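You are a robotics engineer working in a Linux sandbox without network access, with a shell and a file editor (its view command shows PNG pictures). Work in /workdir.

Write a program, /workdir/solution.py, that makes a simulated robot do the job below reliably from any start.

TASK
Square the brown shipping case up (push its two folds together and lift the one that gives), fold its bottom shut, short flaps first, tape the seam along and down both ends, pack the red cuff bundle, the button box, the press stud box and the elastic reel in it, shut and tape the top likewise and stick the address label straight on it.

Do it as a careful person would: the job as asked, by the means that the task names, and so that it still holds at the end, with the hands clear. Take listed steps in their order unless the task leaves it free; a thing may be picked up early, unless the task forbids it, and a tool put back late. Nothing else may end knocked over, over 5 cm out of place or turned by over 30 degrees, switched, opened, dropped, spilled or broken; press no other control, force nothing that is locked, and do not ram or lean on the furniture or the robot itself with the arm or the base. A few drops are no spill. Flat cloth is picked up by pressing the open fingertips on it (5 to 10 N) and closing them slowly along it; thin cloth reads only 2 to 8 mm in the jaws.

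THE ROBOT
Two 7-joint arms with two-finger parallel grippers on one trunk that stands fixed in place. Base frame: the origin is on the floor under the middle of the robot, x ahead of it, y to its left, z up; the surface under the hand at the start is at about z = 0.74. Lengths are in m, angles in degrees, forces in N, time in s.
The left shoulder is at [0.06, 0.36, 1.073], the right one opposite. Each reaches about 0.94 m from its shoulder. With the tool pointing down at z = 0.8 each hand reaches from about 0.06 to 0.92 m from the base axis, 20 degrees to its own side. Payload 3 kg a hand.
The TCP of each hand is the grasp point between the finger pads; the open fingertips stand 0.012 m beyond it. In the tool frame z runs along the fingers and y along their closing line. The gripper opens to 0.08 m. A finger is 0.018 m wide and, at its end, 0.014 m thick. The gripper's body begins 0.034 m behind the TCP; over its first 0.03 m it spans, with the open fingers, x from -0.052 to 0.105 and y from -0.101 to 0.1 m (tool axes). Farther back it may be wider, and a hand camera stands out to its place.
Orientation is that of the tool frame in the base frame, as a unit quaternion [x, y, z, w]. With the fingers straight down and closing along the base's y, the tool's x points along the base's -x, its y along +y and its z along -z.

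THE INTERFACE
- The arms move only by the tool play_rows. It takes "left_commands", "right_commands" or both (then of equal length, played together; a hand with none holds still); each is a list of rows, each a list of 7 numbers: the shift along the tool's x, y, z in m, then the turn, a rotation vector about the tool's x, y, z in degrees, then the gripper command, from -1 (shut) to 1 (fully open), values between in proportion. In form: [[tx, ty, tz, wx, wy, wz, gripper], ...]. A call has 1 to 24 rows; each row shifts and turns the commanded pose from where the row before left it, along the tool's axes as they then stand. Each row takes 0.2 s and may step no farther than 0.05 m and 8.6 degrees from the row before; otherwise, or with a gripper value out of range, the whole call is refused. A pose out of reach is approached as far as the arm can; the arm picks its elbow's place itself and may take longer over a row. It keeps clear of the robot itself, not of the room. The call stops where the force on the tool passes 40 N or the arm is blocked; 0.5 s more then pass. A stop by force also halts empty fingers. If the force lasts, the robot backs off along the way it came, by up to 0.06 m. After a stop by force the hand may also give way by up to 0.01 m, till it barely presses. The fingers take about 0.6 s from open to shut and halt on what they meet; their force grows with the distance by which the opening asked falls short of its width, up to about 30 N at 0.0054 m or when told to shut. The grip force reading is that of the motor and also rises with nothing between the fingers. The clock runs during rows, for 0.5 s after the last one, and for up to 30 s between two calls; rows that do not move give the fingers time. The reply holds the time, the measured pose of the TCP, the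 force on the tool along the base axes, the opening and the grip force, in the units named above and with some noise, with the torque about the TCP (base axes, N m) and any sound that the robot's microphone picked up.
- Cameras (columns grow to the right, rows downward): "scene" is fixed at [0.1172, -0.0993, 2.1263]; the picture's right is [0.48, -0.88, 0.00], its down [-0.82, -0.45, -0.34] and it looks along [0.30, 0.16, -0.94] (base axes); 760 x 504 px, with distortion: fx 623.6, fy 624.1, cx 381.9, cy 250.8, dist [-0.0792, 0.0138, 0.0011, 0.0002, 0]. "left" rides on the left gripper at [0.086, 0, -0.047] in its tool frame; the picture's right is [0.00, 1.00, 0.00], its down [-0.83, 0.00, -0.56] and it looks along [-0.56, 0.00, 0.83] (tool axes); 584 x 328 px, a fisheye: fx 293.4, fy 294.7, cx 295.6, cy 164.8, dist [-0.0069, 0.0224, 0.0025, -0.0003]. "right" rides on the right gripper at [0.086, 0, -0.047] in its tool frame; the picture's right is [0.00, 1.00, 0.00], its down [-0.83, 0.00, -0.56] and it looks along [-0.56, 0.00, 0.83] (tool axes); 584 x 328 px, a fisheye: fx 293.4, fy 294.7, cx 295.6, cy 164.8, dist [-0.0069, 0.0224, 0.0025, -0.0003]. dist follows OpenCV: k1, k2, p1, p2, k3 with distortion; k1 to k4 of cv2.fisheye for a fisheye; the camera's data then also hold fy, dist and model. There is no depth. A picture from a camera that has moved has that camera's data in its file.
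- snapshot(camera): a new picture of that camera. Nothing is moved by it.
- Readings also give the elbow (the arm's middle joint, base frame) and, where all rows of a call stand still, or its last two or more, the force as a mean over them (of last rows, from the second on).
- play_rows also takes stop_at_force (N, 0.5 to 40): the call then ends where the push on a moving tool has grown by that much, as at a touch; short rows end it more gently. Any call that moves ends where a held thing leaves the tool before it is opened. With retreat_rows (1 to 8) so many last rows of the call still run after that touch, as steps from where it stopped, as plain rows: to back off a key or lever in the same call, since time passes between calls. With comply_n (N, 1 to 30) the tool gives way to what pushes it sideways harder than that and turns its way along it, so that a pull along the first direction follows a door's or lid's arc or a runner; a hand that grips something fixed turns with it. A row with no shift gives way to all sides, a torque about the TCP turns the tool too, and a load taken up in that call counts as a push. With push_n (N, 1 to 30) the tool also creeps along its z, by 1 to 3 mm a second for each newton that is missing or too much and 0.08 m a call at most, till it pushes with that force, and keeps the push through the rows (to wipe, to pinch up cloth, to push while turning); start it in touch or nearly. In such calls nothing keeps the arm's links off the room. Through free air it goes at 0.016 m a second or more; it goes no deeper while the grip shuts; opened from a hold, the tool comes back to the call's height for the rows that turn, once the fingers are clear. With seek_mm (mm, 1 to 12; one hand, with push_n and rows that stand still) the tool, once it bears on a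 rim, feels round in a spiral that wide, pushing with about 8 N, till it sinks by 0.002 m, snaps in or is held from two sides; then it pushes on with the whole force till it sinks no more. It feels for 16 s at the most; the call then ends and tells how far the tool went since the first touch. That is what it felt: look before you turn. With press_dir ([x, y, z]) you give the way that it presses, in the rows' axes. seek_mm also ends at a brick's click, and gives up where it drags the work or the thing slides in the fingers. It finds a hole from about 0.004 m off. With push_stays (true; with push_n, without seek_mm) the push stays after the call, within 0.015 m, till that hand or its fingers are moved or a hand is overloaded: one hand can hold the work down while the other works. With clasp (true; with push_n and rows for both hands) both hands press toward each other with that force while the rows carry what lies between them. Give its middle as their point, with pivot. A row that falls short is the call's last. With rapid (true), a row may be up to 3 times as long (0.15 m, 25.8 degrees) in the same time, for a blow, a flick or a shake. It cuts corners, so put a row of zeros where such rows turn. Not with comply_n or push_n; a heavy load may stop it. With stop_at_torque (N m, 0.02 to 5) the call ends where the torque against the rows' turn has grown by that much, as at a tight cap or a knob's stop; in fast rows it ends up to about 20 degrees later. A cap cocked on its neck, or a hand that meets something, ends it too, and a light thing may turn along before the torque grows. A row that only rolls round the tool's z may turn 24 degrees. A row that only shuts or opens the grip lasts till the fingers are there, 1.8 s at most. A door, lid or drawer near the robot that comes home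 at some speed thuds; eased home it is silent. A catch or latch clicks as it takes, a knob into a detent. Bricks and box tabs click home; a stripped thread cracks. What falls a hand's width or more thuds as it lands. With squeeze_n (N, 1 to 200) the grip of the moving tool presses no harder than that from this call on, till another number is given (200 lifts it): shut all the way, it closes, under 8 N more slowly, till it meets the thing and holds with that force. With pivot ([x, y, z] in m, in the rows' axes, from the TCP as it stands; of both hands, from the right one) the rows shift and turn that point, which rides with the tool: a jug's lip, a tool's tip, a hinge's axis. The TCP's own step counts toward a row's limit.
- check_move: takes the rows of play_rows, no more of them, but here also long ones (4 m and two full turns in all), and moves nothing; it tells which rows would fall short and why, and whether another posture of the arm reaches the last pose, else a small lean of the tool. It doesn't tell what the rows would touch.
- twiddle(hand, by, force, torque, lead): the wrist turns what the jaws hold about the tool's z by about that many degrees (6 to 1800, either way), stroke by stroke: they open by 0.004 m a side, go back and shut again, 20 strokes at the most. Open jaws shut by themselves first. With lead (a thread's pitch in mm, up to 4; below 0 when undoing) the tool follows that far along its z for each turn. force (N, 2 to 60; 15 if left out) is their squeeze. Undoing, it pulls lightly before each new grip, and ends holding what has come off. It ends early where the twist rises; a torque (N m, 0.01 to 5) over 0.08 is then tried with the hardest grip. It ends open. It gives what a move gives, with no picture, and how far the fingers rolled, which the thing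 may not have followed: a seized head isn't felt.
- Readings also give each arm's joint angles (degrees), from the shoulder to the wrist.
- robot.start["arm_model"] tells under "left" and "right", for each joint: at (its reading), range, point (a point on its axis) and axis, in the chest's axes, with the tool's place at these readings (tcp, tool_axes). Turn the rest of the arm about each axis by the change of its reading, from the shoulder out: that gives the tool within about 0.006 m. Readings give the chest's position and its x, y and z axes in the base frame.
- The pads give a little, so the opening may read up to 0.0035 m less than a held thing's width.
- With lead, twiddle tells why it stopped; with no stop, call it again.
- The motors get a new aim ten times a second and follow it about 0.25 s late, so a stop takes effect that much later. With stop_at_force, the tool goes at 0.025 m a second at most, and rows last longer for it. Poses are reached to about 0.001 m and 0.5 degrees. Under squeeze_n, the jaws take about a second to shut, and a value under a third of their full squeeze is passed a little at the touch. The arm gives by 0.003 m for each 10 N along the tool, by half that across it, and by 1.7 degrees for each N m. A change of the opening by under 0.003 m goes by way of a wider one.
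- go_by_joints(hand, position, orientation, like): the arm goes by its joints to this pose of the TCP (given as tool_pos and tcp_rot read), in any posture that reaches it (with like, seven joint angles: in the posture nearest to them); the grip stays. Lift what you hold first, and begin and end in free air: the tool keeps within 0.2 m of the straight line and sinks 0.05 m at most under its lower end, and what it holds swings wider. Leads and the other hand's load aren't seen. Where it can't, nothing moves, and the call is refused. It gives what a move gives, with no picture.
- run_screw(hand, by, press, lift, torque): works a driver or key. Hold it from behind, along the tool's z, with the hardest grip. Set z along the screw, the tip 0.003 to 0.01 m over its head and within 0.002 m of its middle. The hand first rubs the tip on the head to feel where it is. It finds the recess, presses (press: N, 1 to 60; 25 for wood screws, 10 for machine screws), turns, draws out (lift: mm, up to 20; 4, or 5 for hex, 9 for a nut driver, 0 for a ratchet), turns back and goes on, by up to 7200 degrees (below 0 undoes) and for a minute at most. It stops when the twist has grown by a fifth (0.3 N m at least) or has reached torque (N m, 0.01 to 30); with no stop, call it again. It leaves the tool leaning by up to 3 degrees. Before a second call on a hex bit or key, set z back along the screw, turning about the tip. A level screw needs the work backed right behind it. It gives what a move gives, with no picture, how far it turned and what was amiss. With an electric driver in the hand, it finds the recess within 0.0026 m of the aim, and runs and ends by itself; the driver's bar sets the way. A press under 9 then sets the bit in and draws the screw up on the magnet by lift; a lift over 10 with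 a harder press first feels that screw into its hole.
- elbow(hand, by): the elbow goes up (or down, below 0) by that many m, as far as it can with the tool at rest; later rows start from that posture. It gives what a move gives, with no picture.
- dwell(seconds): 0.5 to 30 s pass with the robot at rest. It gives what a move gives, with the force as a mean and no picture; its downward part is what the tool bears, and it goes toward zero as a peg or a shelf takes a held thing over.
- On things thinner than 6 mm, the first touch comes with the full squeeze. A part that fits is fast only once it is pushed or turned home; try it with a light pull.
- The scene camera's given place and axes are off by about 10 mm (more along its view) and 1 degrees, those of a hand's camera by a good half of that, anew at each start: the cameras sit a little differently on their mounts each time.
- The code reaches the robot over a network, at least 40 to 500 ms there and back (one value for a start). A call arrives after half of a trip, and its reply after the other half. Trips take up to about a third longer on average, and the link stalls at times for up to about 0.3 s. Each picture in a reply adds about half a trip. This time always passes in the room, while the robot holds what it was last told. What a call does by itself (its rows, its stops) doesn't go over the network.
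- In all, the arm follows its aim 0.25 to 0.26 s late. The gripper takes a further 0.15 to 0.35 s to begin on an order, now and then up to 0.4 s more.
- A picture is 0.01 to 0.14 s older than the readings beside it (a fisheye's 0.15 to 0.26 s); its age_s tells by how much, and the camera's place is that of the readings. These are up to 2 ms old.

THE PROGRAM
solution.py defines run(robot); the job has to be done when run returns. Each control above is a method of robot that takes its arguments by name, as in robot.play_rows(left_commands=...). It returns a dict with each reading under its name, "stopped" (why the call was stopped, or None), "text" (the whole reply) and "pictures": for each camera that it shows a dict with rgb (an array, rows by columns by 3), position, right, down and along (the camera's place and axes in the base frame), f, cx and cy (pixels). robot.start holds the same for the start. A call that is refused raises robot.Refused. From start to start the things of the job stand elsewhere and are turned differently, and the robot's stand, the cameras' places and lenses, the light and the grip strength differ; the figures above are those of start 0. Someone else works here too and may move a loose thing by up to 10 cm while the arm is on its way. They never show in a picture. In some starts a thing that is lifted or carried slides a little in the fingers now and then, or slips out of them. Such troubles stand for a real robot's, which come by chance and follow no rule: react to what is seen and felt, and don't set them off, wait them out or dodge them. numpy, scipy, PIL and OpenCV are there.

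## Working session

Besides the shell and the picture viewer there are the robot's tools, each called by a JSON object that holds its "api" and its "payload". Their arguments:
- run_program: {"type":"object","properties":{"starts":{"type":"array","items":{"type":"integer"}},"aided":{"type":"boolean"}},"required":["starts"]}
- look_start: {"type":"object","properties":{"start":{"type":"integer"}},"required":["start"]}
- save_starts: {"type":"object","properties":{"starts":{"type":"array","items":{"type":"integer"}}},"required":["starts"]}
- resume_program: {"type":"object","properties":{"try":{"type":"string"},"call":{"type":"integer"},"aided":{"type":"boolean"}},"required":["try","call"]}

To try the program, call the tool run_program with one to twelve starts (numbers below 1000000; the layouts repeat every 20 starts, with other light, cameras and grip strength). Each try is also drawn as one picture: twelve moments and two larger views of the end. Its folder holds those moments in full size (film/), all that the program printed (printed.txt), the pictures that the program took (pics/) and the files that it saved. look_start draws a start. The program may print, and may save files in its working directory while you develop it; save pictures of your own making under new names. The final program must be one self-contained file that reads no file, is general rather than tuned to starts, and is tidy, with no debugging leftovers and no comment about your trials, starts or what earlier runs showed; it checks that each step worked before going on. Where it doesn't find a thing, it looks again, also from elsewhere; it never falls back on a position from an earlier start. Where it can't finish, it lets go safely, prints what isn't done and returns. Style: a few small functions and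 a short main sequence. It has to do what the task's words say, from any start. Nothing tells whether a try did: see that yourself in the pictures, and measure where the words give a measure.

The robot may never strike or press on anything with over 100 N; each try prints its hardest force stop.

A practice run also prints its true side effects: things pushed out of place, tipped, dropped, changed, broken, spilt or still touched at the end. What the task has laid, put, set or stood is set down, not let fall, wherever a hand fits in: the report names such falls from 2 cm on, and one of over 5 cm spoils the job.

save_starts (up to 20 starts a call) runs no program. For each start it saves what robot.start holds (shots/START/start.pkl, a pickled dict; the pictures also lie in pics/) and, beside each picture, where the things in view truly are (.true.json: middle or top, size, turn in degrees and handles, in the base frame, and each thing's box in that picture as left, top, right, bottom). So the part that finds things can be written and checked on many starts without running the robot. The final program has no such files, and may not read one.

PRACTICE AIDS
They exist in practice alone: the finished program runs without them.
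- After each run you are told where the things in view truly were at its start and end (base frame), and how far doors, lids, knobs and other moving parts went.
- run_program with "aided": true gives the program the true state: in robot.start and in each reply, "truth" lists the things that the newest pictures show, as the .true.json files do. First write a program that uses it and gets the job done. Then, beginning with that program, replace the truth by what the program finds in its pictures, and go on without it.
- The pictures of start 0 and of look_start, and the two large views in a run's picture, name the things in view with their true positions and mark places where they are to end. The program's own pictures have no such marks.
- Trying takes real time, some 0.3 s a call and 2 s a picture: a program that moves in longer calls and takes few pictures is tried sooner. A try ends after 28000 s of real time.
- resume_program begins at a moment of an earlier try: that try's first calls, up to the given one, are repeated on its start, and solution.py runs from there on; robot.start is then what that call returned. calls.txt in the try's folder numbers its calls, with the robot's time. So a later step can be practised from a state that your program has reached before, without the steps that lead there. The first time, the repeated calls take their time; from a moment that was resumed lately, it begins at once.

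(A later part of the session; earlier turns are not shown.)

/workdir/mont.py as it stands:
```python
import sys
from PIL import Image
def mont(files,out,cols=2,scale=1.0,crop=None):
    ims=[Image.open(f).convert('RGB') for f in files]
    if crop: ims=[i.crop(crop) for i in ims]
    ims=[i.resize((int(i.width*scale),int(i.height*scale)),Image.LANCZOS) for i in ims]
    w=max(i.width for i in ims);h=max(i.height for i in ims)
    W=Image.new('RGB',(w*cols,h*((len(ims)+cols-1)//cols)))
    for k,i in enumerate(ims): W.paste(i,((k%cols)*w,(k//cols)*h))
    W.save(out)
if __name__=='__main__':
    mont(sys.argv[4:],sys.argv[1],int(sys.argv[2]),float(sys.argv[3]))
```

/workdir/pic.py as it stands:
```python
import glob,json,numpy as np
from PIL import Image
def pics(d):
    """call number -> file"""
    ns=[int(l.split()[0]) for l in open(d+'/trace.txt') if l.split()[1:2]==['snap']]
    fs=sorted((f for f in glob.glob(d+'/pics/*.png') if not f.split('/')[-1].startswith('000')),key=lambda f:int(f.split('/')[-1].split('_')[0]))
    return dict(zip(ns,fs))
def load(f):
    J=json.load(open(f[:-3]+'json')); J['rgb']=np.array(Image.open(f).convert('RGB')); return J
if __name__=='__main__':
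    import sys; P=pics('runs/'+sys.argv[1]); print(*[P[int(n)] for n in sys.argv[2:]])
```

```bash
cd /workdir && cat src/c_arms.py src/e_plan.py
```

```text
# ---------------------------------------------------------------- the arms

SHOULDER = {'left': vec(.06, .36, 1.073), 'right': vec(.06, -.36, 1.073)}
LIMITS = np.radians([[-164, 164], [-99, 99], [-164, 164], [38, 174], [-164, 164], [-33, 179], [-209, 119]])
UPPER, FORE = vec(.0825, 0, .316), vec(-.0825, 0, .384)
HIGH = TABLE + .37


def leaning(lean):
    """Fingers down and closing along y, the camera toward +x, the wrist leaning that way."""
    return turn(Y, lean) @ turn(X, 180)


def postures(hand, T):
    """All joint postures that give a pose, sampled over the last joint."""
    def about(axis, q):
        return Rotation.from_euler(axis, q[:, None])
    sign, q7 = (1 if hand == 'right' else -1), np.linspace(*LIMITS[6], 90)
    link = Rotation.from_matrix(T[:3, :3]) * about('z', -sign * q7)
    wrist = T[:3, 3] + link.apply(vec(.088, 0, -.207)) - SHOULDER[hand]
    bend = ((wrist ** 2).sum(1) - UPPER @ UPPER - FORE @ FORE) / (2 * np.linalg.norm(UPPER) * np.linalg.norm(FORE))
    q4 = np.arccos(np.clip(bend, -1, 1)) + np.arctan2(.0825, .316) + np.arctan2(.0825, .384)
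    m, k = -about('y', -q4).apply(UPPER) - FORE, link.inv().apply(-wrist)
    side, found = m[:, 0] ** 2 - k[:, 1] ** 2, []
    for x in (np.sqrt(abs(side)), -np.sqrt(abs(side))):
        q6 = (np.arctan2(x, m[:, 2]) - np.arctan2(k[:, 0], k[:, 2]) + 1.8) % (2 * np.pi) - 1.8
        q5 = (np.arctan2(m[:, 1], m[:, 0]) - np.arctan2(k[:, 1], x) + np.pi) % (2 * np.pi) - np.pi
        M = (link * (about('y', q4) * about('z', q5) * about('y', q6)).inv()).as_matrix()
        f = np.where(M[:, 0, 2] < 0, -1, 1)
        q1, q3 = np.arctan2(f * M[:, 1, 2], f * M[:, 0, 2]), np.arctan2(f * M[:, 2, 1], -f * M[:, 2, 0])
        q2 = f * np.arccos(np.clip(M[:, 2, 2], -1, 1))
        found.append(np.c_[sign * q1, q2, sign * q3, q4, sign * q5, q6, q7][(side > 0) & (abs(bend) < 1)])
    return np.vstack(found)


def ease(hand, way):
    """How far (degrees) the arm can stay from its joint limits along a way, and the posture to begin it in."""
    way = way[:1] + [T for a, b in zip(way, way[1:]) for T in blend(a, b, count(a, b, .06, 15))]
    value, later, reached = None, None, True
    for T in way[::-1]:
        Q = postures(hand, T)
        if not len(Q):
            reached = False
            continue
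        awkward = 7 * abs(np.sin(Q[:, 1]) * np.sin(Q[:, 2])) + abs(Q[:, 2]) + .5 * abs(Q[:, 0])
        worth = np.minimum(np.degrees(np.minimum(Q - LIMITS[:, 0], LIMITS[:, 1] - Q).min(1)), 30) - awkward
        if later is not None:
            jump = abs(Q[:, None] - later[None])[..., [1, 3, 4, 5, 6]].max(2)
            worth = np.minimum(worth, np.where(jump < .6, value - .2 * jump, -99).max(1)) - .01 * awkward
        value, later = worth, Q
    if later is None:
        return -99, None
    value = value - 30 * np.maximum(abs(later[:, 4]) - 1.6, 0)  # the robot finds no path into a flipped wrist
    return value.max() if reached else -99, np.degrees(later[value.argmax()])


class Arms:
    """Moves the hands through poses in the base frame, and keeps what they feel and hear."""

    def __init__(self, robot):
        self.robot, self.now, self.heard = robot, robot.start, []
        self.aim = {hand: self.pose(hand) for hand in HANDS}
        self.grip = {hand: 1. for hand in HANDS}
        self.mounts = self.tables = None

    def pose(self, hand):
        T = shift(self.now[hand + '_tool_pos'])
        T[:3, :3] = Rotation.from_quat(self.now[hand + '_tcp_rot']).as_matrix()
        return T

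    def force(self, hand):
        return np.array(self.now[hand + '_force'])

    def gap(self, hand):
        return self.now[hand + '_finger_gap']

    def note(self, reply):
        self.now = reply
        self.heard += [word for line in reply['text'].split('\n') if line.startswith('heard:') for word in line[7:].split(', ')]
        return reply['stopped']

    def trust(self, *hands):
        """Counts further moves from where the hands truly are."""
        for hand in hands:
            self.aim[hand] = shift(self.pose(hand)[:3, 3] - self.aim[hand][:3, 3]) @ self.aim[hand]

    def move(self, ways, step=.045, swivel=8, still=0, **options):
        """Plays one list of poses for each hand; true if it ended early at the touch asked for."""
        rows = {hand: [] for hand in ways}
        for poses in zip(*ways.values()):
            n = max(count(self.aim[hand], T, step, swivel) for hand, T in zip(ways, poses))
            for hand, T in zip(ways, poses):
                for after in blend(self.aim[hand], T, n):
                    change = inv(self.aim[hand]) @ after
                    twist = Rotation.from_matrix(change[:3, :3]).as_rotvec(degrees=True)
                    rows[hand].append([*change[:3, 3].tolist(), *twist.tolist(), self.grip[hand]])
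                    self.aim[hand] = after
        rows = {hand + '_commands': r + [[0.] * 6 + [self.grip[hand]]] * still for hand, r in rows.items()}
        for first in range(0, max(map(len, rows.values())), 24):
            stopped = self.note(self.robot.play_rows(**{key: r[first:first + 24] for key, r in rows.items()}, **options))
            if stopped and 'stop_at_force' in options and 'now the measured' not in stopped:
                self.trust(*ways)
                return True
            if stopped or 'reach' in self.now['text']:
                self.aim = {hand: self.pose(hand) for hand in HANDS}
                raise Trouble(stopped) if stopped else OutOfReach('a pose was out of reach')
        return False

    def go(self, hand, *poses, **options):
        return self.move({hand: poses}, **options)

    def open(self, hand, width):
        self.grip[hand] = float(np.clip(width / .04 - 1, -1, 1))

    def jaws(self, hand, width, **options):
        self.open(hand, width)
        self.go(hand, self.aim[hand], still=6, **options)
        return self.gap(hand)

    def shut(self, hand):
        """Shuts the jaws on something stiff, where a short jolt does no harm."""
        try:
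            return self.jaws(hand, 0)
        except Trouble:
            return self.jaws(hand, 0)

    def wait(self, seconds):
        self.note(self.robot.dwell(seconds=seconds))

    def by(self, hand, change, **options):
        return self.go(hand, shift(change) @ self.aim[hand], **options)

    def press(self, hand, pose, direction, force, most):
        """Goes from free air to the pose and feels its way on till it presses with the force, or till what it holds
        pries the jaws apart; gives how far and how hard."""
        self.wait(.6)
        free, gap, went = self.force(hand), self.gap(hand), 0
        self.go(hand, pose, step=.006, still=3)
        while True:
            felt = (free - self.force(hand)) @ direction
            if felt > .85 * force or went >= most or self.grip[hand] == -1 and self.gap(hand) > gap + .00035:
                return went, felt
            step = np.clip((force - felt) * .0004, .001, .003)
            self.by(hand, direction * step, still=3)
            went += step

    def rise(self, *hands):
        """Lifts the hands high over the table; where an arm falls short, it is drawn toward its shoulder."""
        for pull in (0, .04, .08):
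            low = [hand for hand in hands if self.aim[hand][2, 3] < HIGH - .01]
            if low:
                with contextlib.suppress(OutOfReach):
                    self.move({hand: [raised(hand, self.aim[hand], pull)] for hand in low})

    def by_joints(self, hand, way):
        """Goes to the start of a way in the posture that suits all of it; false if the robot finds no path."""
        like = ease(hand, way)[1]
        check(like is not None, 'a pose is out of reach')
        try:
            stopped = self.note(self.robot.go_by_joints(
                hand=hand, position=way[0][:3, 3].tolist(), like=like.tolist(),
                orientation=Rotation.from_matrix(way[0][:3, :3]).as_quat().tolist()))
        except self.robot.Refused:
            return False
        self.aim[hand] = self.pose(hand) if stopped else way[0]
        check(not stopped, stopped)
        return True

    def swing(self, ways):
        """Brings each hand high over the start of its way, in the posture that suits the whole way."""
        self.rise(*ways)
        ways = {hand: [raised(hand, way[0]), *way] for hand, way in ways.items()}
        order = sorted(ways, key=lambda hand: -elbow_room({h: [ways[h][0] if h == hand else self.aim[h]] for h in HANDS}))
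        stuck = [hand for hand in order if not self.by_joints(hand, ways[hand])]
        stuck = [hand for hand in stuck if len(stuck) == len(ways) or not self.by_joints(hand, ways[hand])]
        for hand in stuck:
            self.by_joints(hand, [parked(hand)])
        for hand in stuck:
            if not self.by_joints(hand, ways[hand]):
                self.go(hand, ways[hand][0])

    def park(self, *hands):
        self.swing({hand: [parked(hand)] for hand in hands if not np.allclose(self.aim[hand], parked(hand), atol=.01)})

    def look(self, *hands):
        self.move({hand: [self.aim[hand]] for hand in hands}, still=1)
        views = [View(self.robot.snapshot(camera=hand)['pictures'][hand], hand, self.gap(hand)) for hand in hands]
        return [v.correct(self.mounts[v.hand], self.tables[v.hand]) for v in views] if self.mounts else views


def raised(hand, T, pull=0):
    """A pose high over T, drawn toward the shoulder where the arm would be too short."""
    T = lifted(T, max(0, HIGH - T[2, 3]))
    arm = (put(T, (0, 0, -.207)) - SHOULDER[hand]) * (1, 1, 0)
    return shift(arm / np.linalg.norm(arm) * (min(0, .68 - np.linalg.norm(arm)) - pull)) @ T


def overview(hand, number):
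    """One of six poses from which the hand's camera sees much of the table."""
    x, y, azimuth, tilt = ((.38, .22, 180, 20), (.55, .4, 90, 25), (.74, .22, 10, 15),
                           (.62, .3, 45, 5), (.48, .5, 120, 10), (.46, .2, 165, 30))[number]
    side = 1 if hand == 'left' else -1
    return spot(x, y * side, azimuth * side) @ shift(0, 0, .52) @ leaning(tilt - 34) @ shift(-.086, 0, .047)


def parked(hand):
    return spot(.45, .52 if hand == 'left' else -.52, 180) @ shift(0, 0, .4) @ leaning(0)


# ---------------------------------------------------------------- choosing where to work

HAND_BALLS = vec([0, -.04, 0, .016], [0, .04, 0, .016], [-.035, 0, -.06, .024], [0, 0, -.13, .05], [0, 0, -.21, .075],
                 *[[0, y, -.062, .031] for y in (-.072, -.036, 0, .036, .072)],
                 *[[*corner, .008] for corner in brick((.082, .105), (-.011, .011), (-.075, -.052))])
BULK = [(TRAY, brick((-.1, .1), (-.135, .135), (-.1, .018))),
        (LABEL, brick((-.057, .087), (-.06, .06), (-.1, .077))),
        (GUN, brick((-.153, 0), (-.03, -.005), (-.1, .047))),
        (GUN, np.vstack([drum(.036, .0095, .056, (-.1, .054)), drum(.1415, -.0505, .014, (-.1, .054))])),
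        (LEAFLET, np.vstack([brick((0, .25), (-.21, .21), (0,)), brick((.15, .16), (-.21, .21), (.265,))])),
        (REEL, drum(0, 0, .0265, (0, .048))), *[(item, item.solids[0]) for item in (CUFFS, BUTTONS, STUDS)]]
BODY = [brick((-.2, .14), (-.3, .3), (0, 1.3)), *[brick((0, .23), (.25 * side, .47 * side), (.85, 1.25)) for side in (1, -1)]]
ERRANDS = {GUN: [GUN_ROLLER @ gun_grip()], LABEL: peeling()}
NOTHING = vec([0, 0, 9])


def balls(ways):
    poses = np.array([T for way in ways.values() for T in way])
    centres = np.einsum('nij,kj->nki', poses[:, :3, :3], HAND_BALLS[:, :3]) + poses[:, None, :3, 3]
    return centres.reshape(-1, 3), np.tile(HAND_BALLS[:, 3], len(poses))


def arm_line(hand, way):
    """Points along each pose's arm from the wrist back to the elbow, with the elbow up."""
    poses, shoulder = np.array(way), SHOULDER[hand]
    flange, top = (poses[:, :3, 3] - back * poses[:, :3, 2] for back in (.15, .22))
    ahead = (top - shoulder) * (1, 1, 0)
    wrist = top - .088 * ahead / np.linalg.norm(ahead, axis=1)[:, None]
    reach = np.linalg.norm(wrist - shoulder, axis=1)[:, None]
    along = (reach ** 2 - .047) / (2 * reach)
    elbow = shoulder + (wrist - shoulder) * along / reach + UP * np.sqrt(np.maximum(.107 - along ** 2, 0))
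    return np.stack([flange, top, *[wrist + share * (elbow - wrist) for share in (0, .15, .3, .45, .6, .8)]], 1)


def elbow_room(ways):
    if len(ways) < 2:
        return 1
    left, right = (arm_line(hand, ways[hand]) for hand in HANDS)
    radii = vec(.055, .08, .09, .095, .095, .095, .09, .08)
    return (np.linalg.norm(left[:, :, None] - right[:, None], axis=3) - radii - radii[:, None]).min()


def room(obstacles, centres, radii=0):
    return min((((centres @ planes[:, :3].T + planes[:, 3]).max(1) - radii).min() for planes in obstacles), default=1)


def skeleton(solids):
    """Points at the corners and along the edges of some bricks."""
    return np.vstack([*solids, edge_points(solids)[0][:, 3:-1:3].reshape(-1, 3)])


def merit(margin):
    """A margin (degrees, or 600 for each metre) is worth having up to a point, and a slim one counts heavily."""
    return min(margin, 16) - 3 * max(0, 6 - margin)


def best(options, obstacles):
    """Of options (choice, cost, list of ways, points of the load), the one that leaves the arms most freedom."""
    bounds = []
    for _, cost, moves, load in options:
        free = min(room(obstacles, load), *[min(room(obstacles, *balls(ways)), elbow_room(ways)) for ways in moves])
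        bounds.append(merit(600 * free) - cost)
    winner, score = None, -99
    for k in np.argsort(bounds)[::-1][:250]:
        choice, cost, moves, _ = options[k]
        worth = bounds[k]
        for hand, way in [pair for ways in moves for pair in ways.items()]:
            if worth > score:
                worth = min(worth, merit(ease(hand, [raised(hand, way[0]), *way])[0]) - cost)
        if worth > score:
            winner, score = choice, worth
    return winner, score


def best_spot(frames, option, steps, obstacles):
    """The frame with the best option(frame); where room is short, it is then sought by half and quarter steps."""
    frame, score = best([o for o in map(option, frames) if o], obstacles)
    for share in (.5, .25, .25):
        if frame is not None and score < 6:
            nudges = {tuple(share * np.multiply(steps, signs)) for signs in itertools.product((-1, 0, 1), repeat=3)}
            frame, score = best([o for o in (option(spot(*planar(frame) + nudge)) for nudge in nudges) if o], obstacles)
    check(score > -40, 'there is no room for the case')
    return frame
```

```bash
cd /workdir && cat src/d_ways.py src/f_bench.py
```

```text
# ---------------------------------------------------------------- the case, and the hands' ways round it
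# The case's frame lies on the table under its middle, with x along the seam. A side's frame is turned so
# that x points out of that wall. A flap's angle is 0 when it stands up and 90 when it is shut.

SHORT, LONG = 0, 90
HALF = {SHORT: .1135, LONG: .0785}
FLAP, SKIN = .0755, .00175
INVERTED, UPRIGHT = .1783, .1046
OVERBENT = 136


def flap(top, pair, angle):
    return shift(HALF[pair] - SKIN, 0, top - SKIN * (1 if pair == LONG else 3)) @ turn(Y, -angle)


def case_solids(frame, top, skew, short, long):
    """The walls and the four upper flaps; a pair of flaps has one angle or two."""
    slanted = frame @ vec([1, cosd(skew), 0, 0], [0, sind(skew), 0, 0], [0, 0, 1, 0], [0, 0, 0, 1])
    walls = brick((-HALF[SHORT], HALF[SHORT]), (-HALF[LONG], HALF[LONG]), (0, top - .003))
    flaps = [put(turn(UP, pair + side) @ flap(top, pair, angle), brick((-SKIN, SKIN), (-width, width), (0, FLAP)))
             for pair, angles, width in ((SHORT, short, .072), (LONG, long, .109))
             for side, angle in zip((0, 180), np.broadcast_to(angles, 2))]
    return [put(slanted, solid) for solid in [walls, *flaps]]


def sides(frame, pair):
    """The two opposite sides, by the hand that takes each."""
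    one, other = frame @ turn(UP, pair), frame @ turn(UP, pair + 180)
    return dict(zip(HANDS, (one, other) if one[:3, 0] @ vec(-.13, 1, 0) > 0 else (other, one)))


def paired(frame, pair, poses):
    return {hand: [side @ T for T in poses] for hand, side in sides(frame, pair).items()}


def touching(face, lean):
    """The hand whose fingertips rest on the origin of a face with the normal x."""
    T, normal = leaning(lean), face[:3, 0]
    return shift(face[:3, 3] - .012 * T[:3, 2] + .009 * abs(normal @ T[:3, 0]) * normal) @ T


def on_top(x, height, lean):
    return touching(shift(x, 0, height) @ turn(Y, -90), lean)


def spreading(top, pair, angle, off=0):
    face = flap(top, pair, angle) @ shift(-SKIN - off, 0, .058) @ turn(UP, 180)
    return touching(face, np.interp(angle, [-140, -90], [25, 18]))


def folding(top, pair, angle):
    """Upright fingers bring a flap up by its edge, then lean and press it down nearer to its crease."""
    if angle <= 0:
        edge = put(flap(top, pair, angle), (SKIN, 0, FLAP))
        return shift(edge) @ leaning(np.interp(angle, [-80, -45], [22, 8])) @ shift(.009, 0, np.interp(angle, [-80, 0], [0, .004]))
    last, radius, lean = (140, .032, 25) if pair == SHORT else (90, .043, 33)
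    face = flap(top, pair, angle) @ shift(SKIN, 0, np.interp(angle, [0, last], [.0595, radius]))
    return touching(face, np.interp(angle, [0, 60], [8, lean]))


def viewing(frame, pair, top):
    over = shift(.135, 0, top + .215) @ leaning(10)
    return {hand: [raised(hand, side @ over)] for hand, side in sides(frame, pair).items()}


def spread_way(top, pair, first, last):
    """One hand's way in four parts: in behind the flap, down onto it, bending it out, and back."""
    inside = spreading(top, pair, first, .016)
    return ([lifted(inside, .045)], [inside], [spreading(top, pair, a) for a in np.linspace(first, last, 9)],
            [*[spreading(top, pair, a) for a in np.linspace(last, -42, 4)], lifted(spreading(top, pair, -42), .04)])


def fold_way(top, pair, first, last, rest):
    """One hand's way in five parts: down outside the flap, bringing it up, tipping it in, folding it, and back."""
    outside = shift(.012, 0, 0) @ folding(top, pair, first)
    return ([lifted(outside, .06), outside], [folding(top, pair, a) for a in [*np.linspace(first, 0, 6), 8, 16]],
            [folding(top, pair, a) for a in (26, 37)], [folding(top, pair, a) for a in np.linspace(46, last, 7)],
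            [*[folding(top, pair, a) for a in np.linspace(last, rest - 15, 5)], shift(.02, 0, .05) @ folding(top, pair, rest - 15)])


def sparse(parts):
    return [part[k] for part in parts for k in sorted({0, len(part) - 1})]


def at_folds(flat, angle, squeeze, up=0, slack=0):
    """The hands at the two folds of the flat case, the right one raised so that the walls open by the angle."""
    right = shift(.1215 + .15 * cosd(angle) - squeeze + slack, 0, .0118 + .15 * sind(angle) + up)
    left = shift(squeeze - .1215, 0, .0145 + .002 * sind(angle) + up) @ turn(UP, 180)
    return {'left': [flat @ left @ leaning(0)], 'right': [flat @ right @ leaning(0)]}


def lying(flat, skew):
    """The frame of the partly opened case while it lies on its wall."""
    return flat @ shift(.075 * cosd(skew), .126, .0035 + .075 * sind(skew)) @ turn(X, 90)


def pinching(top, skew, along, bend=0):
    """The hand that holds the standing long flap on the case's +y side."""
    crease = shift(.075 * cosd(skew) + along, .075 * sind(skew) + SKIN, top - SKIN)
    return crease @ turn(X, -bend) @ shift(0, 0, .055) @ leaning(0)


def entering(flat, skew):
    """The right hand's way in to the upper bottom flap of the lying case; its lower finger goes under the edge."""
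    case = lying(flat, skew)
    grip = case @ pinching(INVERTED, skew, -.04, 45)
    edge = put(case, (.075 * cosd(skew) - .04, .075 * sind(skew) + SKIN, INVERTED - SKIN + FLAP))
    entry = shift(edge - grip[:3, 3]) @ grip @ shift(0, -.02, .012)
    return [lifted(entry @ shift(0, 0, -.05), .08), entry @ shift(0, 0, -.05), entry, grip]


def rolling(flat, skew, goal):
    """The pinching hand's way while the lying case is stood on end, bottom up, at the goal."""
    start, way = lying(flat, skew), []
    for share, frame in zip(np.linspace(0, 1, 10), [start, *blend(start, goal, 9)]):
        lowest = np.vstack(case_solids(frame, INVERTED, skew, 0, 0))[:, 2].min()
        way.append(lifted(frame, (share > 0) * (TABLE + .016 - lowest)) @ pinching(INVERTED, skew, -.04, 45 - 45 * share))
    return way


def sheared(square, skew):
    """The case's frame while it is being squared: its back wall slides along so that the whole stays centred."""
    return square @ shift(0, .075 - .075 * sind(skew), 0)


def squaring(square, skew, off=0):
    """The left fingertip on the end wall."""
    corner = square @ shift(.075 * cosd(skew) - .11, .075, .16)
    tip = put(corner @ turn(UP, skew), (-np.interp(skew, [20, 60], [.137, .125]), .0215 + off, 0))
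    return shift(tip - square[:3, 3]) @ square @ turn(UP, 185 + .8 * max(0, skew - 90)) @ leaning(60)


def squaring_way(square, skew):
    """The left hand comes down beside the case's fold, goes in behind the end wall and swings it round."""
    start = squaring(square, skew, .02)
    outside = shift(-.055 * square[:3, 0]) @ start
    return [lifted(outside, .12), outside, start, *[squaring(square, a) for a in np.linspace(skew, OVERBENT, 14)]]


def clasping(height, off, lean=20):
    return touching(shift(HALF[LONG] + off, 0, height), lean)


def flipping(frame, angles, height, off):
    """Both hands on the long walls while the case rolls end over end between them."""
    return {hand: [side @ shift(0, 0, height) @ turn(X, angle * sign) @ clasping(0, off, 60 + 55 * angle / 180) for angle in angles]
            for (hand, side), sign in zip(sides(frame, LONG).items(), (1, -1))}


def joined(*ways):
    return {hand: [T for part in ways for T in part[hand]] for hand in ways[0]}


# Each item's width and height, and its place in the case along and across the seam.
ITEMS = {CUFFS: (.05, .036, .062, .012), BUTTONS: (.048, .036, -.062, .018), STUDS: (.044, .04, 0, .033), REEL: (.053, .044, 0, -.036)}


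def fingers(opening):
    """Points on the fingertips, and on the fingers' backs where these grow thicker."""
    return np.vstack([brick((-.009, 0, .009), (-opening / 2 - thick, opening / 2 + thick), (z,))
                      for thick, z in ((0, .012), (.015, .012), (.015, -.005), (.02, -.012), (.026, -.02))])


def picking(item):
    return shift(0, 0, ITEMS[item][1] + .001) @ leaning(-25)


def stowing(item):
    """The hand's body fits into the case only in its middle, so it leans to reach the ends."""
    width, height, along, across = ITEMS[item]
    roll = 25 * np.sign(along)
    z = .0073 + (height - .003) * cosd(roll) + width / 2 * abs(sind(roll))
    return shift(along, across, z) @ turn(Y, -roll) @ turn(UP, 90 * np.sign(across)) @ leaning(-25)


# The gun's frame lies in its roller; the tape runs along the case's +x.
ROLLER, TAIL = .012, .05
GUN_ROLLER = shift(.1445, -.0505, .029)
FIRST_LEAN, TOP_LEAN, LAST_LEAN, CUT_LEAN = 6, 7, 82, 42


def gun_grip(twist=0):
    return shift(-.193, .0327, -.0137) @ turn(UP, 180 - twist) @ leaning(7)


def gun_on(top, slope, lean, along=0, off=0):
    """The roller on the case's face of that slope (0: first end, 90: top, 180: last end), or round an edge."""
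    edge = shift(HALF[SHORT] * np.sign(slope - 90), 0, top) @ turn(Y, slope)
    return shift(put(edge, (-ROLLER - off, 0, along))) @ turn(Y, lean + 90) @ turn(X, -90)


def taping(top):
    """The outline of the gun's way: in from above, up one end, along the seam, down the other end and out."""
    return [gun_on(top, 0, FIRST_LEAN, .1, .03), gun_on(top, 0, FIRST_LEAN, -TAIL, .02), gun_on(top, 90, TOP_LEAN, -.11),
            gun_on(top, 90, TOP_LEAN, .11), gun_on(top, 180, LAST_LEAN), gun_on(top, 180, LAST_LEAN, TAIL),
            gun_on(top, 180, CUT_LEAN, TAIL, .02), gun_on(top, 180, 25, -.1, .02)]


def holding(top):
    """The left hand's two holds for taping: across the seam ahead of the gun, then on the rim beside it."""
    return on_top(.065, top, 20), turn(UP, -90) @ on_top(.064, top, 35)


# The label's frame has x along it, away from the end that is held. That third of it is bent up at CREASE.
CREASE, NIP, PITCH = -.019, .034, 55


def nipping(x, z, pitch):
    return shift(x, 0, z) @ turn(UP, 180) @ leaning(90 - pitch) @ turn(UP, -90)


def bending(pitch, height=0):
    return nipping(CREASE - NIP * cosd(pitch), height + NIP * sind(pitch), pitch)


def peeling():
    """The lower finger goes in under the label's overhanging end and bends it up; then it is drawn off."""
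    under = nipping(-.057 + .016 * sind(PITCH), LABEL.height + .016 * cosd(PITCH), PITCH) @ shift(0, 0, .004)
    bent = bending(PITCH, LABEL.height)
    return [lifted(under @ shift(0, 0, -.07), .05), under @ shift(0, 0, -.035), under, bent,
            bent @ shift(0, 0, -.035), lifted(bent @ shift(0, 0, -.035), .17)]


def laying():
    """The label's far end touches first; at last only the third of it that is held still slopes."""
    return [nipping(.057 - .11 * cosd(46), .11 * sind(46) + up, 35) for up in (.08, .004)] + [bending(50)]


def dabbing(up):
    """The left fingertips over each third of the label; over the first they lean away from the right hand."""
    return [on_top(x, up, lean) for x, lean in ((.04, 42), (.002, 15), (-.036, 15))]


# ---------------------------------------------------------------- knowing where things are, and moving the case

def unlike(one, other):
    """How far two places of the case are apart; half a turn makes no difference."""
    return apart(one, other)[0] + .11 * abs(sind(yaw_of(one) - yaw_of(other)))


class Bench:
    """What is known of the things on the table."""

    def __init__(self, arms):
        self.arms, self.place, self.edge, self.gun_home, self.taped = arms, {}, None, None, None
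        self.sought, self.packed = [FLAT, GUN, LABEL, TRAY, LEAFLET, *ITEMS], {}
        self.case, self.top, self.skew, self.flaps, self.shunned = None, INVERTED, 0, {SHORT: 0, LONG: 0}, []

    def obstacles(self, among=None):
        solids = [put(self.place[thing], solid) for thing, solid in BULK if thing in self.place and thing in (among or self.place)]
        return [ConvexHull(solid).equations for solid in BODY + solids]

    def missing(self):
        return [thing for thing in self.sought if thing not in self.place]

    def forget(self, *things):
        self.place = {thing: frame for thing, frame in self.place.items() if thing not in things}

    def done_with(self, thing):
        self.forget(thing)
        self.sought.remove(thing)

    def survey(self):
        """Finds all whose place is not known; looks again from other places for what is missed."""
        arms, views = self.arms, []
        for numbers in ((0, 1, 2), (3, 4, 5)):
            if not self.missing():
                return
            arms.swing({hand: [overview(hand, k) for k in numbers] for hand in HANDS})
            for k in numbers:
                arms.move({hand: [overview(hand, k)] for hand in HANDS})
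                views += arms.look(*HANDS)
            if not arms.mounts:
                arms.tables = {hand: table_colour([v for v in views if v.hand == hand]) for hand in HANDS}
                arms.mounts = calibrate(views, arms.tables)
                views = [v.correct(arms.mounts[v.hand], arms.tables[v.hand]) for v in views]
                self.edge = front_edge(views)
            for thing in self.missing():
                self.find(views, thing)
        check(not self.missing(), 'I cannot find the ' + ', '.join(thing.name for thing in self.missing()))

    def find(self, views, thing):
        """Items are sought in the tray and on the way from there to the case, away from what looks alike."""
        def allowed(grid):
            if thing not in ITEMS:
                return grid[..., 0] > self.edge
            middles = [self.place[TRAY]] + [self.case] * (self.top == UPRIGHT)
            known, others = {**self.place, **self.packed}, {GUN: .17, LABEL: .1, **{item: .04 for item in ITEMS if thing is REEL}}
            return (np.any([near(middle, .26)(grid) for middle in middles], 0)
                    & ~np.any([near(known[other], others[other])(grid) for other in others if other in known], 0))
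        hands = ['right'] if thing in (GUN, LABEL) else HANDS if thing in (FLAT, LEAFLET) else ['left']
        if thing not in ITEMS or TRAY in self.place:
            frame = locate([v for v in views if v.hand in hands], thing, allowed)
            if frame is not None:
                self.place[thing] = frame

    def still_there(self, thing, views):
        """Things get moved; one that is no longer in its place is forgotten."""
        frame, tint = refit(views, thing, self.place[thing])
        if tint > thing.least and apart(frame, self.place[thing])[0] < .015:
            return frame
        self.forget(thing, *[TRAY, *ITEMS] * (thing is TRAY or thing in ITEMS))

    def confirm(self, thing, *hands):
        """Looks again from close by."""
        frame = self.still_there(thing, self.arms.look(*hands))
        check(frame is not None, f'the {thing.name} is not where I saw it')
        self.place[thing] = frame
        return frame

    def look_round(self):
        """Makes sure of what stands on either side of the case."""
        self.arms.swing({hand: [overview(hand, 0)] for hand in HANDS})
        for thing, view in zip((TRAY, GUN), self.arms.look(*HANDS)):
            self.still_there(thing, [view])
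        self.survey()

    def outline(self, frame=np.eye(4), skew=None):
        return case_solids(frame, self.top, skew or self.skew, self.flaps[SHORT], self.flaps[LONG])

    def find_case(self, pair=None, ways=None):
        """Brings the hands over two opposite sides of the standing case, ready for ways(frame), and measures it."""
        for higher in (0, .05, 0, .1, 0):
            before, height = self.case, self.top + higher
            over = viewing(shift(before[:3, 3]), LONG, height) if pair is None else viewing(before, pair, height)
            self.arms.swing(joined(over, ways(before)) if ways else over)
            if self.measure(self.arms.look(*HANDS)) and apart(before, self.case)[0] < .03:
                return
        raise Trouble('I cannot make out the case')

    def measure(self, views):
        """Fits the case's edges, from its last place and from where its colour is; true if the result is clear."""
        known, taped = vec(*planar(self.case), self.skew), self.flaps[LONG] == 90
        rough = fit(views, card, lambda x: self.outline(spot(*x[:3]), x[3]), known, (.01, .01, 4, 12 * (abs(self.skew - 90) > 15)), .08)[0]
        fits = [fit_edges(views, lambda x: case_solids(spot(*x[:3]), self.top, x[3], x[4:6], x[6:]),
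                          vec(*start, *np.repeat([self.flaps[SHORT], self.flaps[LONG]], 2)), (.004, .004, 2, 3, *[.1 if taped else 6] * 4))
                for start in (known, rough)]
        (other, dull), (x, sharp) = sorted(fits, key=lambda found: found[1])
        self.case, good = spot(*x[:3]), sharp > .33 and (sharp > dull + .08 or np.hypot(*(x - other)[:2]) < .012)
        if good:
            self.skew = x[3]
        if good and not taped:
            self.flaps = {SHORT: x[4:6].mean(), LONG: x[6:].mean()}
        return good

    def spot_for(self, moves, yaws, load, fetched=None):
        """The best spot for the case for moves(frame), if need be where it is now."""
        def option(frame):
            distance, angle = apart(frame, self.case)
            angle = min(angle, 180 - angle)
            if put(frame, brick((-.11, .11), (-.075, .075), (0,)))[:, 0].min() > self.edge + .005:
                effort = 4 * (distance + angle > 1e-3) + 10 * distance + angle / 45
                effort += 30 * any(unlike(frame, other) < .03 for other in self.shunned)
                return frame, effort + 250 * overhang(put(frame, load)) + 600 * hindrance(frame), moves(frame), put(frame, load)

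        def overhang(points):
            """How far the upright case reaches into the room that a hand needs over the items."""
            items = [self.place[item][:3, 3] for item in ITEMS if item in self.place and self.top == UPRIGHT]
            return max([0] + [.11 - np.hypot(*(points - middle).T[:2]).min() for middle in items])

        def hindrance(frame):
            """How far the case is in the way of the hand that fetches a thing."""
            if fetched is None:
                return 0
            return max(0, .03 - room(hull, *balls({'right': [inv(frame) @ self.place[fetched] @ T for T in ERRANDS[fetched]]})))
        self.look_round()
        hull, middle = [ConvexHull(load).equations], (self.place[TRAY][1, 3] + self.place[GUN][1, 3]) / 2
        frames = [spot(self.edge + x, middle + y, yaw) for x in np.arange(.1, .35, .04) for y in np.arange(-.18, .19, .04) for yaw in yaws]
        return best_spot(frames + [self.case, self.case @ turn(UP, 180)], option, (.04, .04, 15), self.obstacles())

    def settle(self, moves, yaws, load, fetched=None):
        """Carries the case to a spot that suits moves(frame): by a flap if they stand, else between the hands."""
        def handling(frame):
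            return joined(viewing(frame, LONG, self.top), paired(frame, LONG, [clasping(self.top - .027, .03)]))
        goal = self.spot_for(lambda frame: [*moves(frame), handling(frame)], yaws, skeleton(load), fetched)
        if unlike(goal, self.case) > 1e-4:
            (self.carry_by_flap if abs(self.flaps[LONG]) < 12 and abs(self.flaps[SHORT]) < 30 else self.carry_by_walls)(goal)
        self.case = goal

    def route(self, start, end):
        """The frames that a long side passes; the case turns on the way, or at one end if there is more room."""
        move, obstacles, load = shift(end[:3, 3] - start[:3, 3]), self.obstacles(), skeleton(self.outline(turn(UP, LONG)))
        routes = [[start] + [frame for a, b in zip(stops, stops[1:]) for frame in blend(a, b, count(a, b, .02, 5))]
                  for stops in ([start, end], [start, move @ start, end], [start, inv(move) @ end, end])]
        return max(routes, key=lambda frames: min(.012, *[room(obstacles, put(frame, load)) for frame in frames]))

    def carry_by_walls(self, goal):
        arms, height = self.arms, self.top - .027

        def ways(frame, off, up=0):
            return paired(frame, LONG, [clasping(height + up, off)])
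        self.find_case(LONG, lambda frame: joined(ways(frame, 0), ways(goal, 0)))
        self.clasp(ways(self.case, .03, .09), ways(self.case, .018), ways(self.case, -.005))
        frames = self.route(*(sides(frame, LONG)['left'] for frame in (self.case, goal)))
        arms.move({hand: [lifted(f, .005) @ turn(UP, side) @ clasping(height, -.005) for f in frames]
                   for hand, side in zip(HANDS, (0, 180))}, step=.021, swivel=5.1)
        self.case = goal
        arms.move(joined(ways(goal, -.005, -.001), ways(goal, .02)), step=.005)
        arms.move(ways(goal, .04, .15))

    def clasp(self, above, beside, pressed):
        arms = self.arms
        arms.grip = dict.fromkeys(HANDS, 1.)
        arms.move(above)
        arms.move(beside, step=.02, still=3)
        free = arms.force('left') - arms.force('right')
        arms.move(pressed, step=.005, still=3)
        squeeze = (arms.force('left') - arms.force('right') - free) @ sides(self.case, LONG)['left'][:3, 0] / 2
        check(squeeze > 4, 'the hands did not meet the case')

    def carry_by_flap(self, goal):
        def way(hand, side, camera, flip):
            grip = turn(UP, side) @ pinching(self.top, self.skew, 0) @ turn(UP, camera)
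            start, end = self.case @ grip, goal @ turn(UP, flip) @ grip
            return {hand: [raised(hand, start), start, lifted(start, .008), lifted(end, .008), end]}
        choices = [(hand, *angles) for hand in HANDS for angles in itertools.product((0, 180), repeat=3)]
        turns = [apart(self.case, goal @ turn(UP, choice[3]))[1] for choice in choices]
        choice = best([(c, a / 30, [way(*c)], NOTHING) for c, a in zip(choices, turns)], self.obstacles())[0]
        check(choice, 'I cannot reach a flap')
        hand, (_, start, *rest) = choice[0], way(*choice)[choice[0]]
        self.arms.park(*[other for other in HANDS if other != hand])
        self.pinch(hand, start, rest)
        hold = inv(start) @ self.case
        try:
            self.arms.go(hand, *rest, step=.015, swivel=4)
        finally:
            self.case = spot(*planar(self.arms.aim[hand] @ hold))
        self.unpinch(hand)

    def pinch(self, hand, pose, later):
        arms = self.arms
        arms.open(hand, .05)
        arms.swing({hand: [pose, *later]})
        arms.go(hand, lifted(pose, .06))
        arms.go(hand, pose, step=.012)
        check(.0015 < arms.jaws(hand, 0) < .008, 'the fingers missed the flap')

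    def unpinch(self, hand):
        held = self.arms.gap(hand)
        self.arms.jaws(hand, .03)
        self.arms.by(hand, .08 * UP)
        check(held > .0015, 'the case slipped from the fingers')

    def let_go(self):
        """Sets down what a hand still holds, and draws both hands back and up."""
        arms = self.arms
        for hand in HANDS:
            if arms.grip[hand] == -1 and arms.gap(hand) > .0015:
                arms.by(hand, (TABLE + .015 - arms.aim[hand][2, 3]) * UP, step=.005, stop_at_force=4)
                arms.jaws(hand, arms.gap(hand) + .015)
        low = [hand for hand in HANDS if arms.aim[hand][2, 3] < TABLE + self.top + .1]
        if low:
            with contextlib.suppress(OutOfReach):
                arms.move({hand: [arms.aim[hand] @ shift(0, 0, -.05)] for hand in low}, step=.012)
        arms.rise(*HANDS)
```

```bash
cd /workdir && cat src/z_dev.py; cat mk; ./show 056_start141 455 500 160
```

```text
# ---------------------------------------------------------------- development only
import builtins, pickle, sys, time, traceback, base64
np.set_printoptions(precision=4, suppress=True, linewidth=170)
TRUTH = {}
def log(*a):
    for name in ('log.txt', 'trace.txt'):
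        with open(name, 'a') as f: builtins.print(*a, file=f)
class Spy:
    def __init__(s, robot, n=0):
        s.r, s.start, s.Refused, s.n = robot, robot.start, robot.Refused, n; s.keep(robot.start)
    def keep(s, rep):
        s.last = rep if 't' in rep else s.last
        for t in rep.get('truth') or []: TRUTH[t['name']] = t
        return rep
    def __getattr__(s, name):
        def call(**kw):
            s.n += 1
            try: rep = s.keep(getattr(s.r, name)(**kw))
            except s.Refused as e:
                log('  REFUSED', s.n, name, e, kw.get('hand'), np.round(kw.get('position', 0), 2), np.round(kw.get('like', 0)), s.last.get(kw.get('hand', 'left') + '_joint angles')); raise
            f = sys._getframe(1); where = []
            while f and f.f_code.co_name != 'run':
                if f.f_code.co_name not in ('move', 'go', 'by', 'look', '<listcomp>', '<dictcomp>', 'spy_find', 'spy_confirm', 'attempt', 'spy_attempt', 'spy_look', 'spy_roll'): where.append(f'{f.f_code.co_name}:{f.f_lineno}')
                f = f.f_back
            if name != 'snapshot':
                with open('joints.pkl', 'ab') as o: pickle.dump((s.n, name, kw, {k: v for k, v in rep.items() if k not in ('pictures', 'truth')}), o)
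            extra = [l[:150] for l in rep['text'].split('\n') if (':' not in l[:22] and 'allow a turn' not in l) or l.startswith('heard')]
            with open('trace.txt', 'a') as o:
                if name == 'snapshot':
                    builtins.print(s.n, 'snap', kw['camera'], where[:1], state(rep.get('truth')), file=o)
                else:
                    hs = [h for h in HANDS if h + '_commands' in kw or kw.get('hand') == h or name == 'dwell']
                    builtins.print(s.n, f"{rep['t']:.0f}s", '<'.join(where[:2]), *[f"{h[0]} {np.round(rep[h + '_tool_pos'], 3)} F{np.array(rep[h + '_force'])} T{np.linalg.norm(rep[h + '_ft_torque']):.2f} g{rep[h + '_finger_gap']} m{np.min([np.array(rep[h + '_joint angles']) - np.degrees(LIMITS[:, 0]), np.degrees(LIMITS[:, 1]) - rep[h + '_joint angles']]):.0f}" for h in hs], *extra, file=o)
            if PEEK and name != 'snapshot':
                T = {}
                for c in PEEK: s.n += 1; T.update({t['name']: t for t in s.r.snapshot(camera=c).get('truth') or []})
                with open('trace.txt', 'a') as o: builtins.print('      peek', state(T.values()), [t['centre'] for n, t in T.items() if n.endswith('back wall')], file=o)
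            return rep
        return call
def state(truth):
    s = ''
    for t in truth or []:
        n = t['name']
        if n == 'brown shipping case' or n == 'address label' and t['tilt'] + abs(t['centre'][2] - .815) > .002: s += f" {n[-5:]} {t['centre']} {t['yaw']} {t['tilt']};"
        elif 'now' in t and (abs(t['now']) > 1.5 and 'wall' not in n or 'wall' in n and 'w=' not in s): s += ' ' + ''.join(w[0] if w not in ('back', 'bottom') else w[:2] for w in n.split()[3:]) + f"={t['now']:g}"
    return s
SEEN = []
def spy_look(self, *hands, look=Arms.look):
    TRUTH.clear(); views = look(self, *hands); SEEN[:] = views; return views
Arms.look = spy_look
def true_case():
    W = {n.split()[3]: t for n, t in TRUTH.items() if n.endswith('wall')}; c = TRUTH.get('brown shipping case')
    if c: W['front'] = c
    for a, b in (('front', 'back'), ('left', 'right')):
        if a in W and b in W: return (np.array(W[a]['centre']) + W[b]['centre']) / 2, c['yaw'] if c else None
    return None, None
def spy_find(self, pair=None, ways=None, find=Bench.find_case):
    before = (self.case, self.top, self.skew, dict(self.flaps))
    try: find(self, pair, ways)
    finally:
        P, yaw = true_case(); err = '' if P is None else f"err {put(inv(self.case), P)[:2] * -1000} " + ('' if yaw is None else f'{(yaw_of(self.case) - yaw + 90) % 180 - 90:.1f}')
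        log('  case', planar(self.case), f'skew {self.skew:.0f} flaps {self.flaps[SHORT]:.0f} {self.flaps[LONG]:.0f} moved {apart(before[0], self.case)[0] * 1000:.0f}', err, '|', state(TRUTH.values()).split(';')[-1])
        with open('cases.pkl', 'ab') as f: pickle.dump((before, [(v.hand, v.gap, v.pose, cv2.imencode('.png', v.rgb)[1], v.focal, v.centre, v.lens) for v in SEEN], self.arms.tables, dict(TRUTH)), f)
Bench.find_case = spy_find
def spy_refit(views, thing, frame, refit=refit):
    new, tint = refit(views, thing, frame)
    if len(views) < 3: log(f'  refit {thing.name} tint {tint:.2f}', planar(inv(frame) @ new))
    return new, tint
refit = spy_refit
def spy_best(options, obstacles, best=best):
    t = time.process_time(); w, s = best(options, obstacles); log(f'  best of {len(options)}:', planar(w) if isinstance(w, np.ndarray) else w, f'{s:.0f} cpu {time.process_time() - t:.0f}'); return w, s
best = spy_best
def dump(bench, k, n):
    a = bench.arms; S = dict(k=k, n=n, place={t.name: T for t, T in bench.place.items()}, sought=[t.name for t in bench.sought],
        bench={key: v for key, v in vars(bench).items() if key not in ('arms', 'place', 'sought', 'packed')}, packed={t.name: T for t, T in bench.packed.items()}, arms={key: v for key, v in vars(a).items() if key not in ('robot', 'now')})
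    with open('states.pkl', 'ab') as f: pickle.dump(S, f)
def restore(bench, S):
    N = {t.name: t for t in bench.sought}; bench.place = {N[n]: T for n, T in S['place'].items()}; bench.sought = [N[n] for n in S['sought']]
    bench.packed = {N[n]: T for n, T in S.get('packed', {}).items()}
    vars(bench).update(S['bench']); vars(bench.arms).update(S['arms'])
def inspect(bench):
    a = bench.arms; a.park('left')
    for side in (0, 180):
        T = bench.case @ turn(UP, side) @ shift(.135, 0, bench.top + .17) @ leaning(0)
        try: a.swing({'right': [T]}); a.go('right', T); log('  end view', a.robot.n + 2); a.look('right')
        except Trouble as e: log('  no end view', e)
    a.rise('right')
def spy_roll(self, *places, roll=Taping.roll, **kw):
    h = roll(self, *places, **kw); log('    roll', np.round(places[-1], 3), kw.get('twist', ''), h, 'call', self.arms.robot.n); return h
Taping.roll = spy_roll
def spy_fit(views, tint, solids, x, steps, slack=.03, f=fit):
    x, t = f(views, tint, solids, x, steps, slack)
    if sys._getframe(1).f_code.co_name != 'refit': log('    fit', sys._getframe(1).f_code.co_name, np.round(x, 3), f'{t:.2f}')
    return x, t
fit = spy_fit
def print(*a):
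    e = sys.exc_info()[1]
    log('TROUBLE' if e else 'SAID', *a, [f'{f.name}:{f.lineno}' for f in traceback.extract_tb(e.__traceback__)][1:] if e else '', 'call', ROBOT[0].n)
    builtins.print(*a)
ROBOT = []
def spy_edges(*a, f=fit_edges):
    x, w = f(*a); log('    edges', np.round(x[3:]), f'{w:.2f}'); return x, w
fit_edges = spy_edges
RESUME, LAST, PEEK, ENDS, ALL = None, 99, [], 1, STEPS
def spy_attempt(bench, name, *a, f=attempt):
    k, robot = [s[0] for s in ALL].index(name), ROBOT[0]
    if RESUME and name == STEPS[0][0]: restore(bench, pickle.loads(base64.b64decode(RESUME)))
    dump(bench, k, robot.n); log(f"#{k} {name} (call {robot.n}, t {robot.last['t']:.0f})")
    try:
        ok = f(bench, name, *a)
        if ok and a[0] is tape and ENDS: inspect(bench)
    except Exception: log(traceback.format_exc()); return False
    if ok and name == STEPS[-1][0]: dump(bench, k + 1, robot.n)
    return ok
attempt = spy_attempt
def run(robot, real=run):
    global STEPS
    S = pickle.loads(base64.b64decode(RESUME)) if RESUME else dict(k=0, n=0)
    robot = Spy(robot, S['n']); ROBOT[:] = [robot]; STEPS = ALL[S['k']:LAST]
    real(robot)
    log('end', robot.n, robot.last['t'], 'grip', robot.last['left_grip_force'], robot.last['right_grip_force'])
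    robot.snapshot(camera='scene')
#!/usr/bin/env python3
"""./mk [final] | ./mk [last=N] [from=RUN:step] [add=file]"""
import sys,glob,pickle,base64,ast
o=dict(a.split('=',1) if '=' in a else (a,1) for a in sys.argv[1:])
s=''.join(open(f).read() for f in sorted(glob.glob('/workdir/src/*.py')) if 'final' not in o or 'z_dev' not in f)
if 'last' in o: s+=f"LAST = {o['last']}\n"
if 'from' in o:
    r,k=o['from'].split(':'); f=open(f'/workdir/runs/{r}/states.pkl','rb')
    while True:
        S=pickle.load(f)
        if S['k']==int(k): break
    s+=f"RESUME = {base64.b64encode(pickle.dumps(S))!r}\n"; print('resume',r,'call',S['n'])
if 'peek' in o: s+=f"PEEK = {o['peek'].split(',')}\n"
if 'add' in o: s+=open(o['add']).read()
ast.parse(s); open('/workdir/solution.py','w').write(s); print(len(s.split('\n')),'lines')
455 1094s take_gun:1376 r [ .534 -.469 .955] F[-.7 .3 .9] T.04 g.0518 m32
456 1095s confirm:973 r [ .534 -.469 .955] F[ . -.2 -.2] T.01 g.0518 m32
457 snap right ['confirm:973'] 
458 1097s take_gun:1376 r [ .534 -.468 .836] F[.4 1.4 1.5] T.03 g.0518 m30
459 1098s confirm:973 r [ .534 -.468 .836] F[ .6 -.3 -.7] T.03 g.0518 m30
460 snap right ['confirm:973'] 
461 1102s take_gun:1380 r [ .534 -.47 .768] F[-.7 . .7] T.05 g.0518 m33
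462 1104s take_gun:1381 r [ .532 -.47 .76 ] F[ .2 . -.6] T.06 g.0518 m33
463 1106s jaws:490 r [ .532 -.47 .76 ] F[ .4 -1.1 -.4] T.09 g.0217 m33
464 1109s jaws:490 r [ .532 -.47 .76 ] F[-1.3 -.3 1.5] T.03 g.026 m33
465 1110s take_gun:1385 r [ .532 -.47 .756] F[-.4 -.1 -.3] T.02 g.026 m34
466 1112s jaws:490 r [ .533 -.47 .756] F[-.1 .8 -.1] T.08 g.022 m34
467 1114s take_gun:1387 r [ .533 -.47 .786] F[ 1.2 1.4 -3.7] T.30 g.022 m32
468 1118s take_gun:1388 r [ .533 -.472 1.133] F[1.4 .2 .1] T.03 g.0002 m46 heard: thud stopped in row 12 (right hand): the held thing left the tool; the command
469 1120s by_joints:533 l [.62 .195 1.11 ] F[-.3 .2 .5] T.08 g.0797 m65
470 1123s by_joints:533 r [ .619 -.074 1.11 ] F[-.3 .2 -.2] T.04 g.0002 m63
471 1124s find_case:994 l [.62 .196 1.11 ] F[ .6 1. -.7] T.07 g.0797 m65 r [ .62 -.074 1.11 ] F[ .3 -1.2 -.7] T.05 g.0002 m63
472 snap left ['find_case:994'] 
473 snap right ['find_case:994'] 
474 1128s by_joints:533 r [ .449 -.521 1.14 ] F[ .4 -.3 1.5] T.02 g.0002 m40
475 1130s by_joints:533 l [.45 .52 1.14] F[ .2 -.3 -.7] T.01 g.0797 m40
476 1132s by_joints:533 r [ .452 -.22 1.193] F[-.5 . -.1] T.05 g.0002 m57
477 1134s by_joints:533 l [.452 .22 1.194] F[ .1 .1 -.4] T.01 g.0797 m57
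478 1135s survey:938 l [.452 .22 1.194] F[-.4 -.1 1. ] T.05 g.0797 m57 r [ .452 -.22 1.193] F[-.1 -.1 -.4] T.02 g.0002 m57
479 1136s survey:939 l [.452 .22 1.194] F[-.3 -.3 -.5] T.02 g.0797 m57 r [ .452 -.22 1.193] F[ .5 -.1 .3] T.05 g.0002 m57
480 snap left ['survey:939'] 
481 snap right ['survey:939'] 
482 1140s survey:938 l [.55 .322 1.2 ] F[ .1 .4 -.5] T.05 g.0797 m61 r [ .55 -.322 1.2 ] F[.3 .9 .9] T.04 g.0002 m61
483 1141s survey:939 l [.55 .322 1.2 ] F[-.6 -.1 .5] T.05 g.0797 m61 r [ .55 -.322 1.2 ] F[ . -.7 .1] T.03 g.0002 m61
484 snap left ['survey:939'] 
485 snap right ['survey:939'] 
486 1145s survey:938 l [.675 .21 1.187] F[-.3 .2 . ] T.04 g.0797 m59 r [ .675 -.208 1.188] F[-.4 -.7 . ] T.02 g.0002 m59
487 1146s survey:939 l [.675 .21 1.187] F[-.4 .2 -1.1] T.04 g.0797 m59 r [ .675 -.208 1.188] F[.1 . .5] T.04 g.0002 m59
488 snap left ['survey:939'] 
489 snap right ['survey:939'] 
490 1149s by_joints:533 r [ .582 -.263 1.177] F[ .8 -.7 1.2] T.02 g.0002 m51
491 1151s by_joints:533 l [.583 .263 1.177] F[-.5 .7 -.2] T.04 g.0797 m51
492 1152s survey:938 l [.583 .263 1.177] F[-.3 -.2 .1] T.02 g.0797 m51 r [ .583 -.263 1.177] F[-.1 . . ] T.04 g.0002 m51
493 1154s survey:939 l [.583 .263 1.177] F[ .2 . -.1] T.04 g.0797 m51 r [ .583 -.263 1.177] F[-.1 .8 .1] T.02 g.0002 m51
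494 snap left ['survey:939'] 
495 snap right ['survey:939'] 
496 1157s survey:938 l [.509 .449 1.182] F[.4 .1 .4] T.07 g.0797 m58 r [ .51 -.449 1.182] F[-.6 -.3 .4] T.07 g.0002 m58
497 1158s survey:939 l [.51 .449 1.182] F[-.1 -1.3 -.4] T.01 g.0797 m58 r [ .51 -.448 1.182] F[-.8 .4 -.2] T.03 g.0002 m58
498 snap left ['survey:939'] 
499 snap right ['survey:939'] 
500 1162s survey:938 l [.542 .179 1.206] F[ .8 .7 -.3] T.02 g.0797 m67 r [ .538 -.18 1.206] F[. .2 . ] T.01 g.0002 m68
```

```bash
cd /workdir && python mont.py /tmp/m.png 2 1.0 $(python pic.py 056_start141 457 481 485 499) && ls runs/056_start141 runs/056_start141/film
```

```text
runs/056_start141:
calls.txt
cases.pkl
film
film.png
joints.pkl
log.txt
pics
printed.txt
solution.py
states.pkl
trace.txt

runs/056_start141/film:
00_0s.png
01_47s.png
02_86s.png
03_147s.png
04_211s.png
05_297s.png
06_453s.png
07_623s.png
08_829s.png
09_1043s.png
10_1220s.png
11_1319s.png
```

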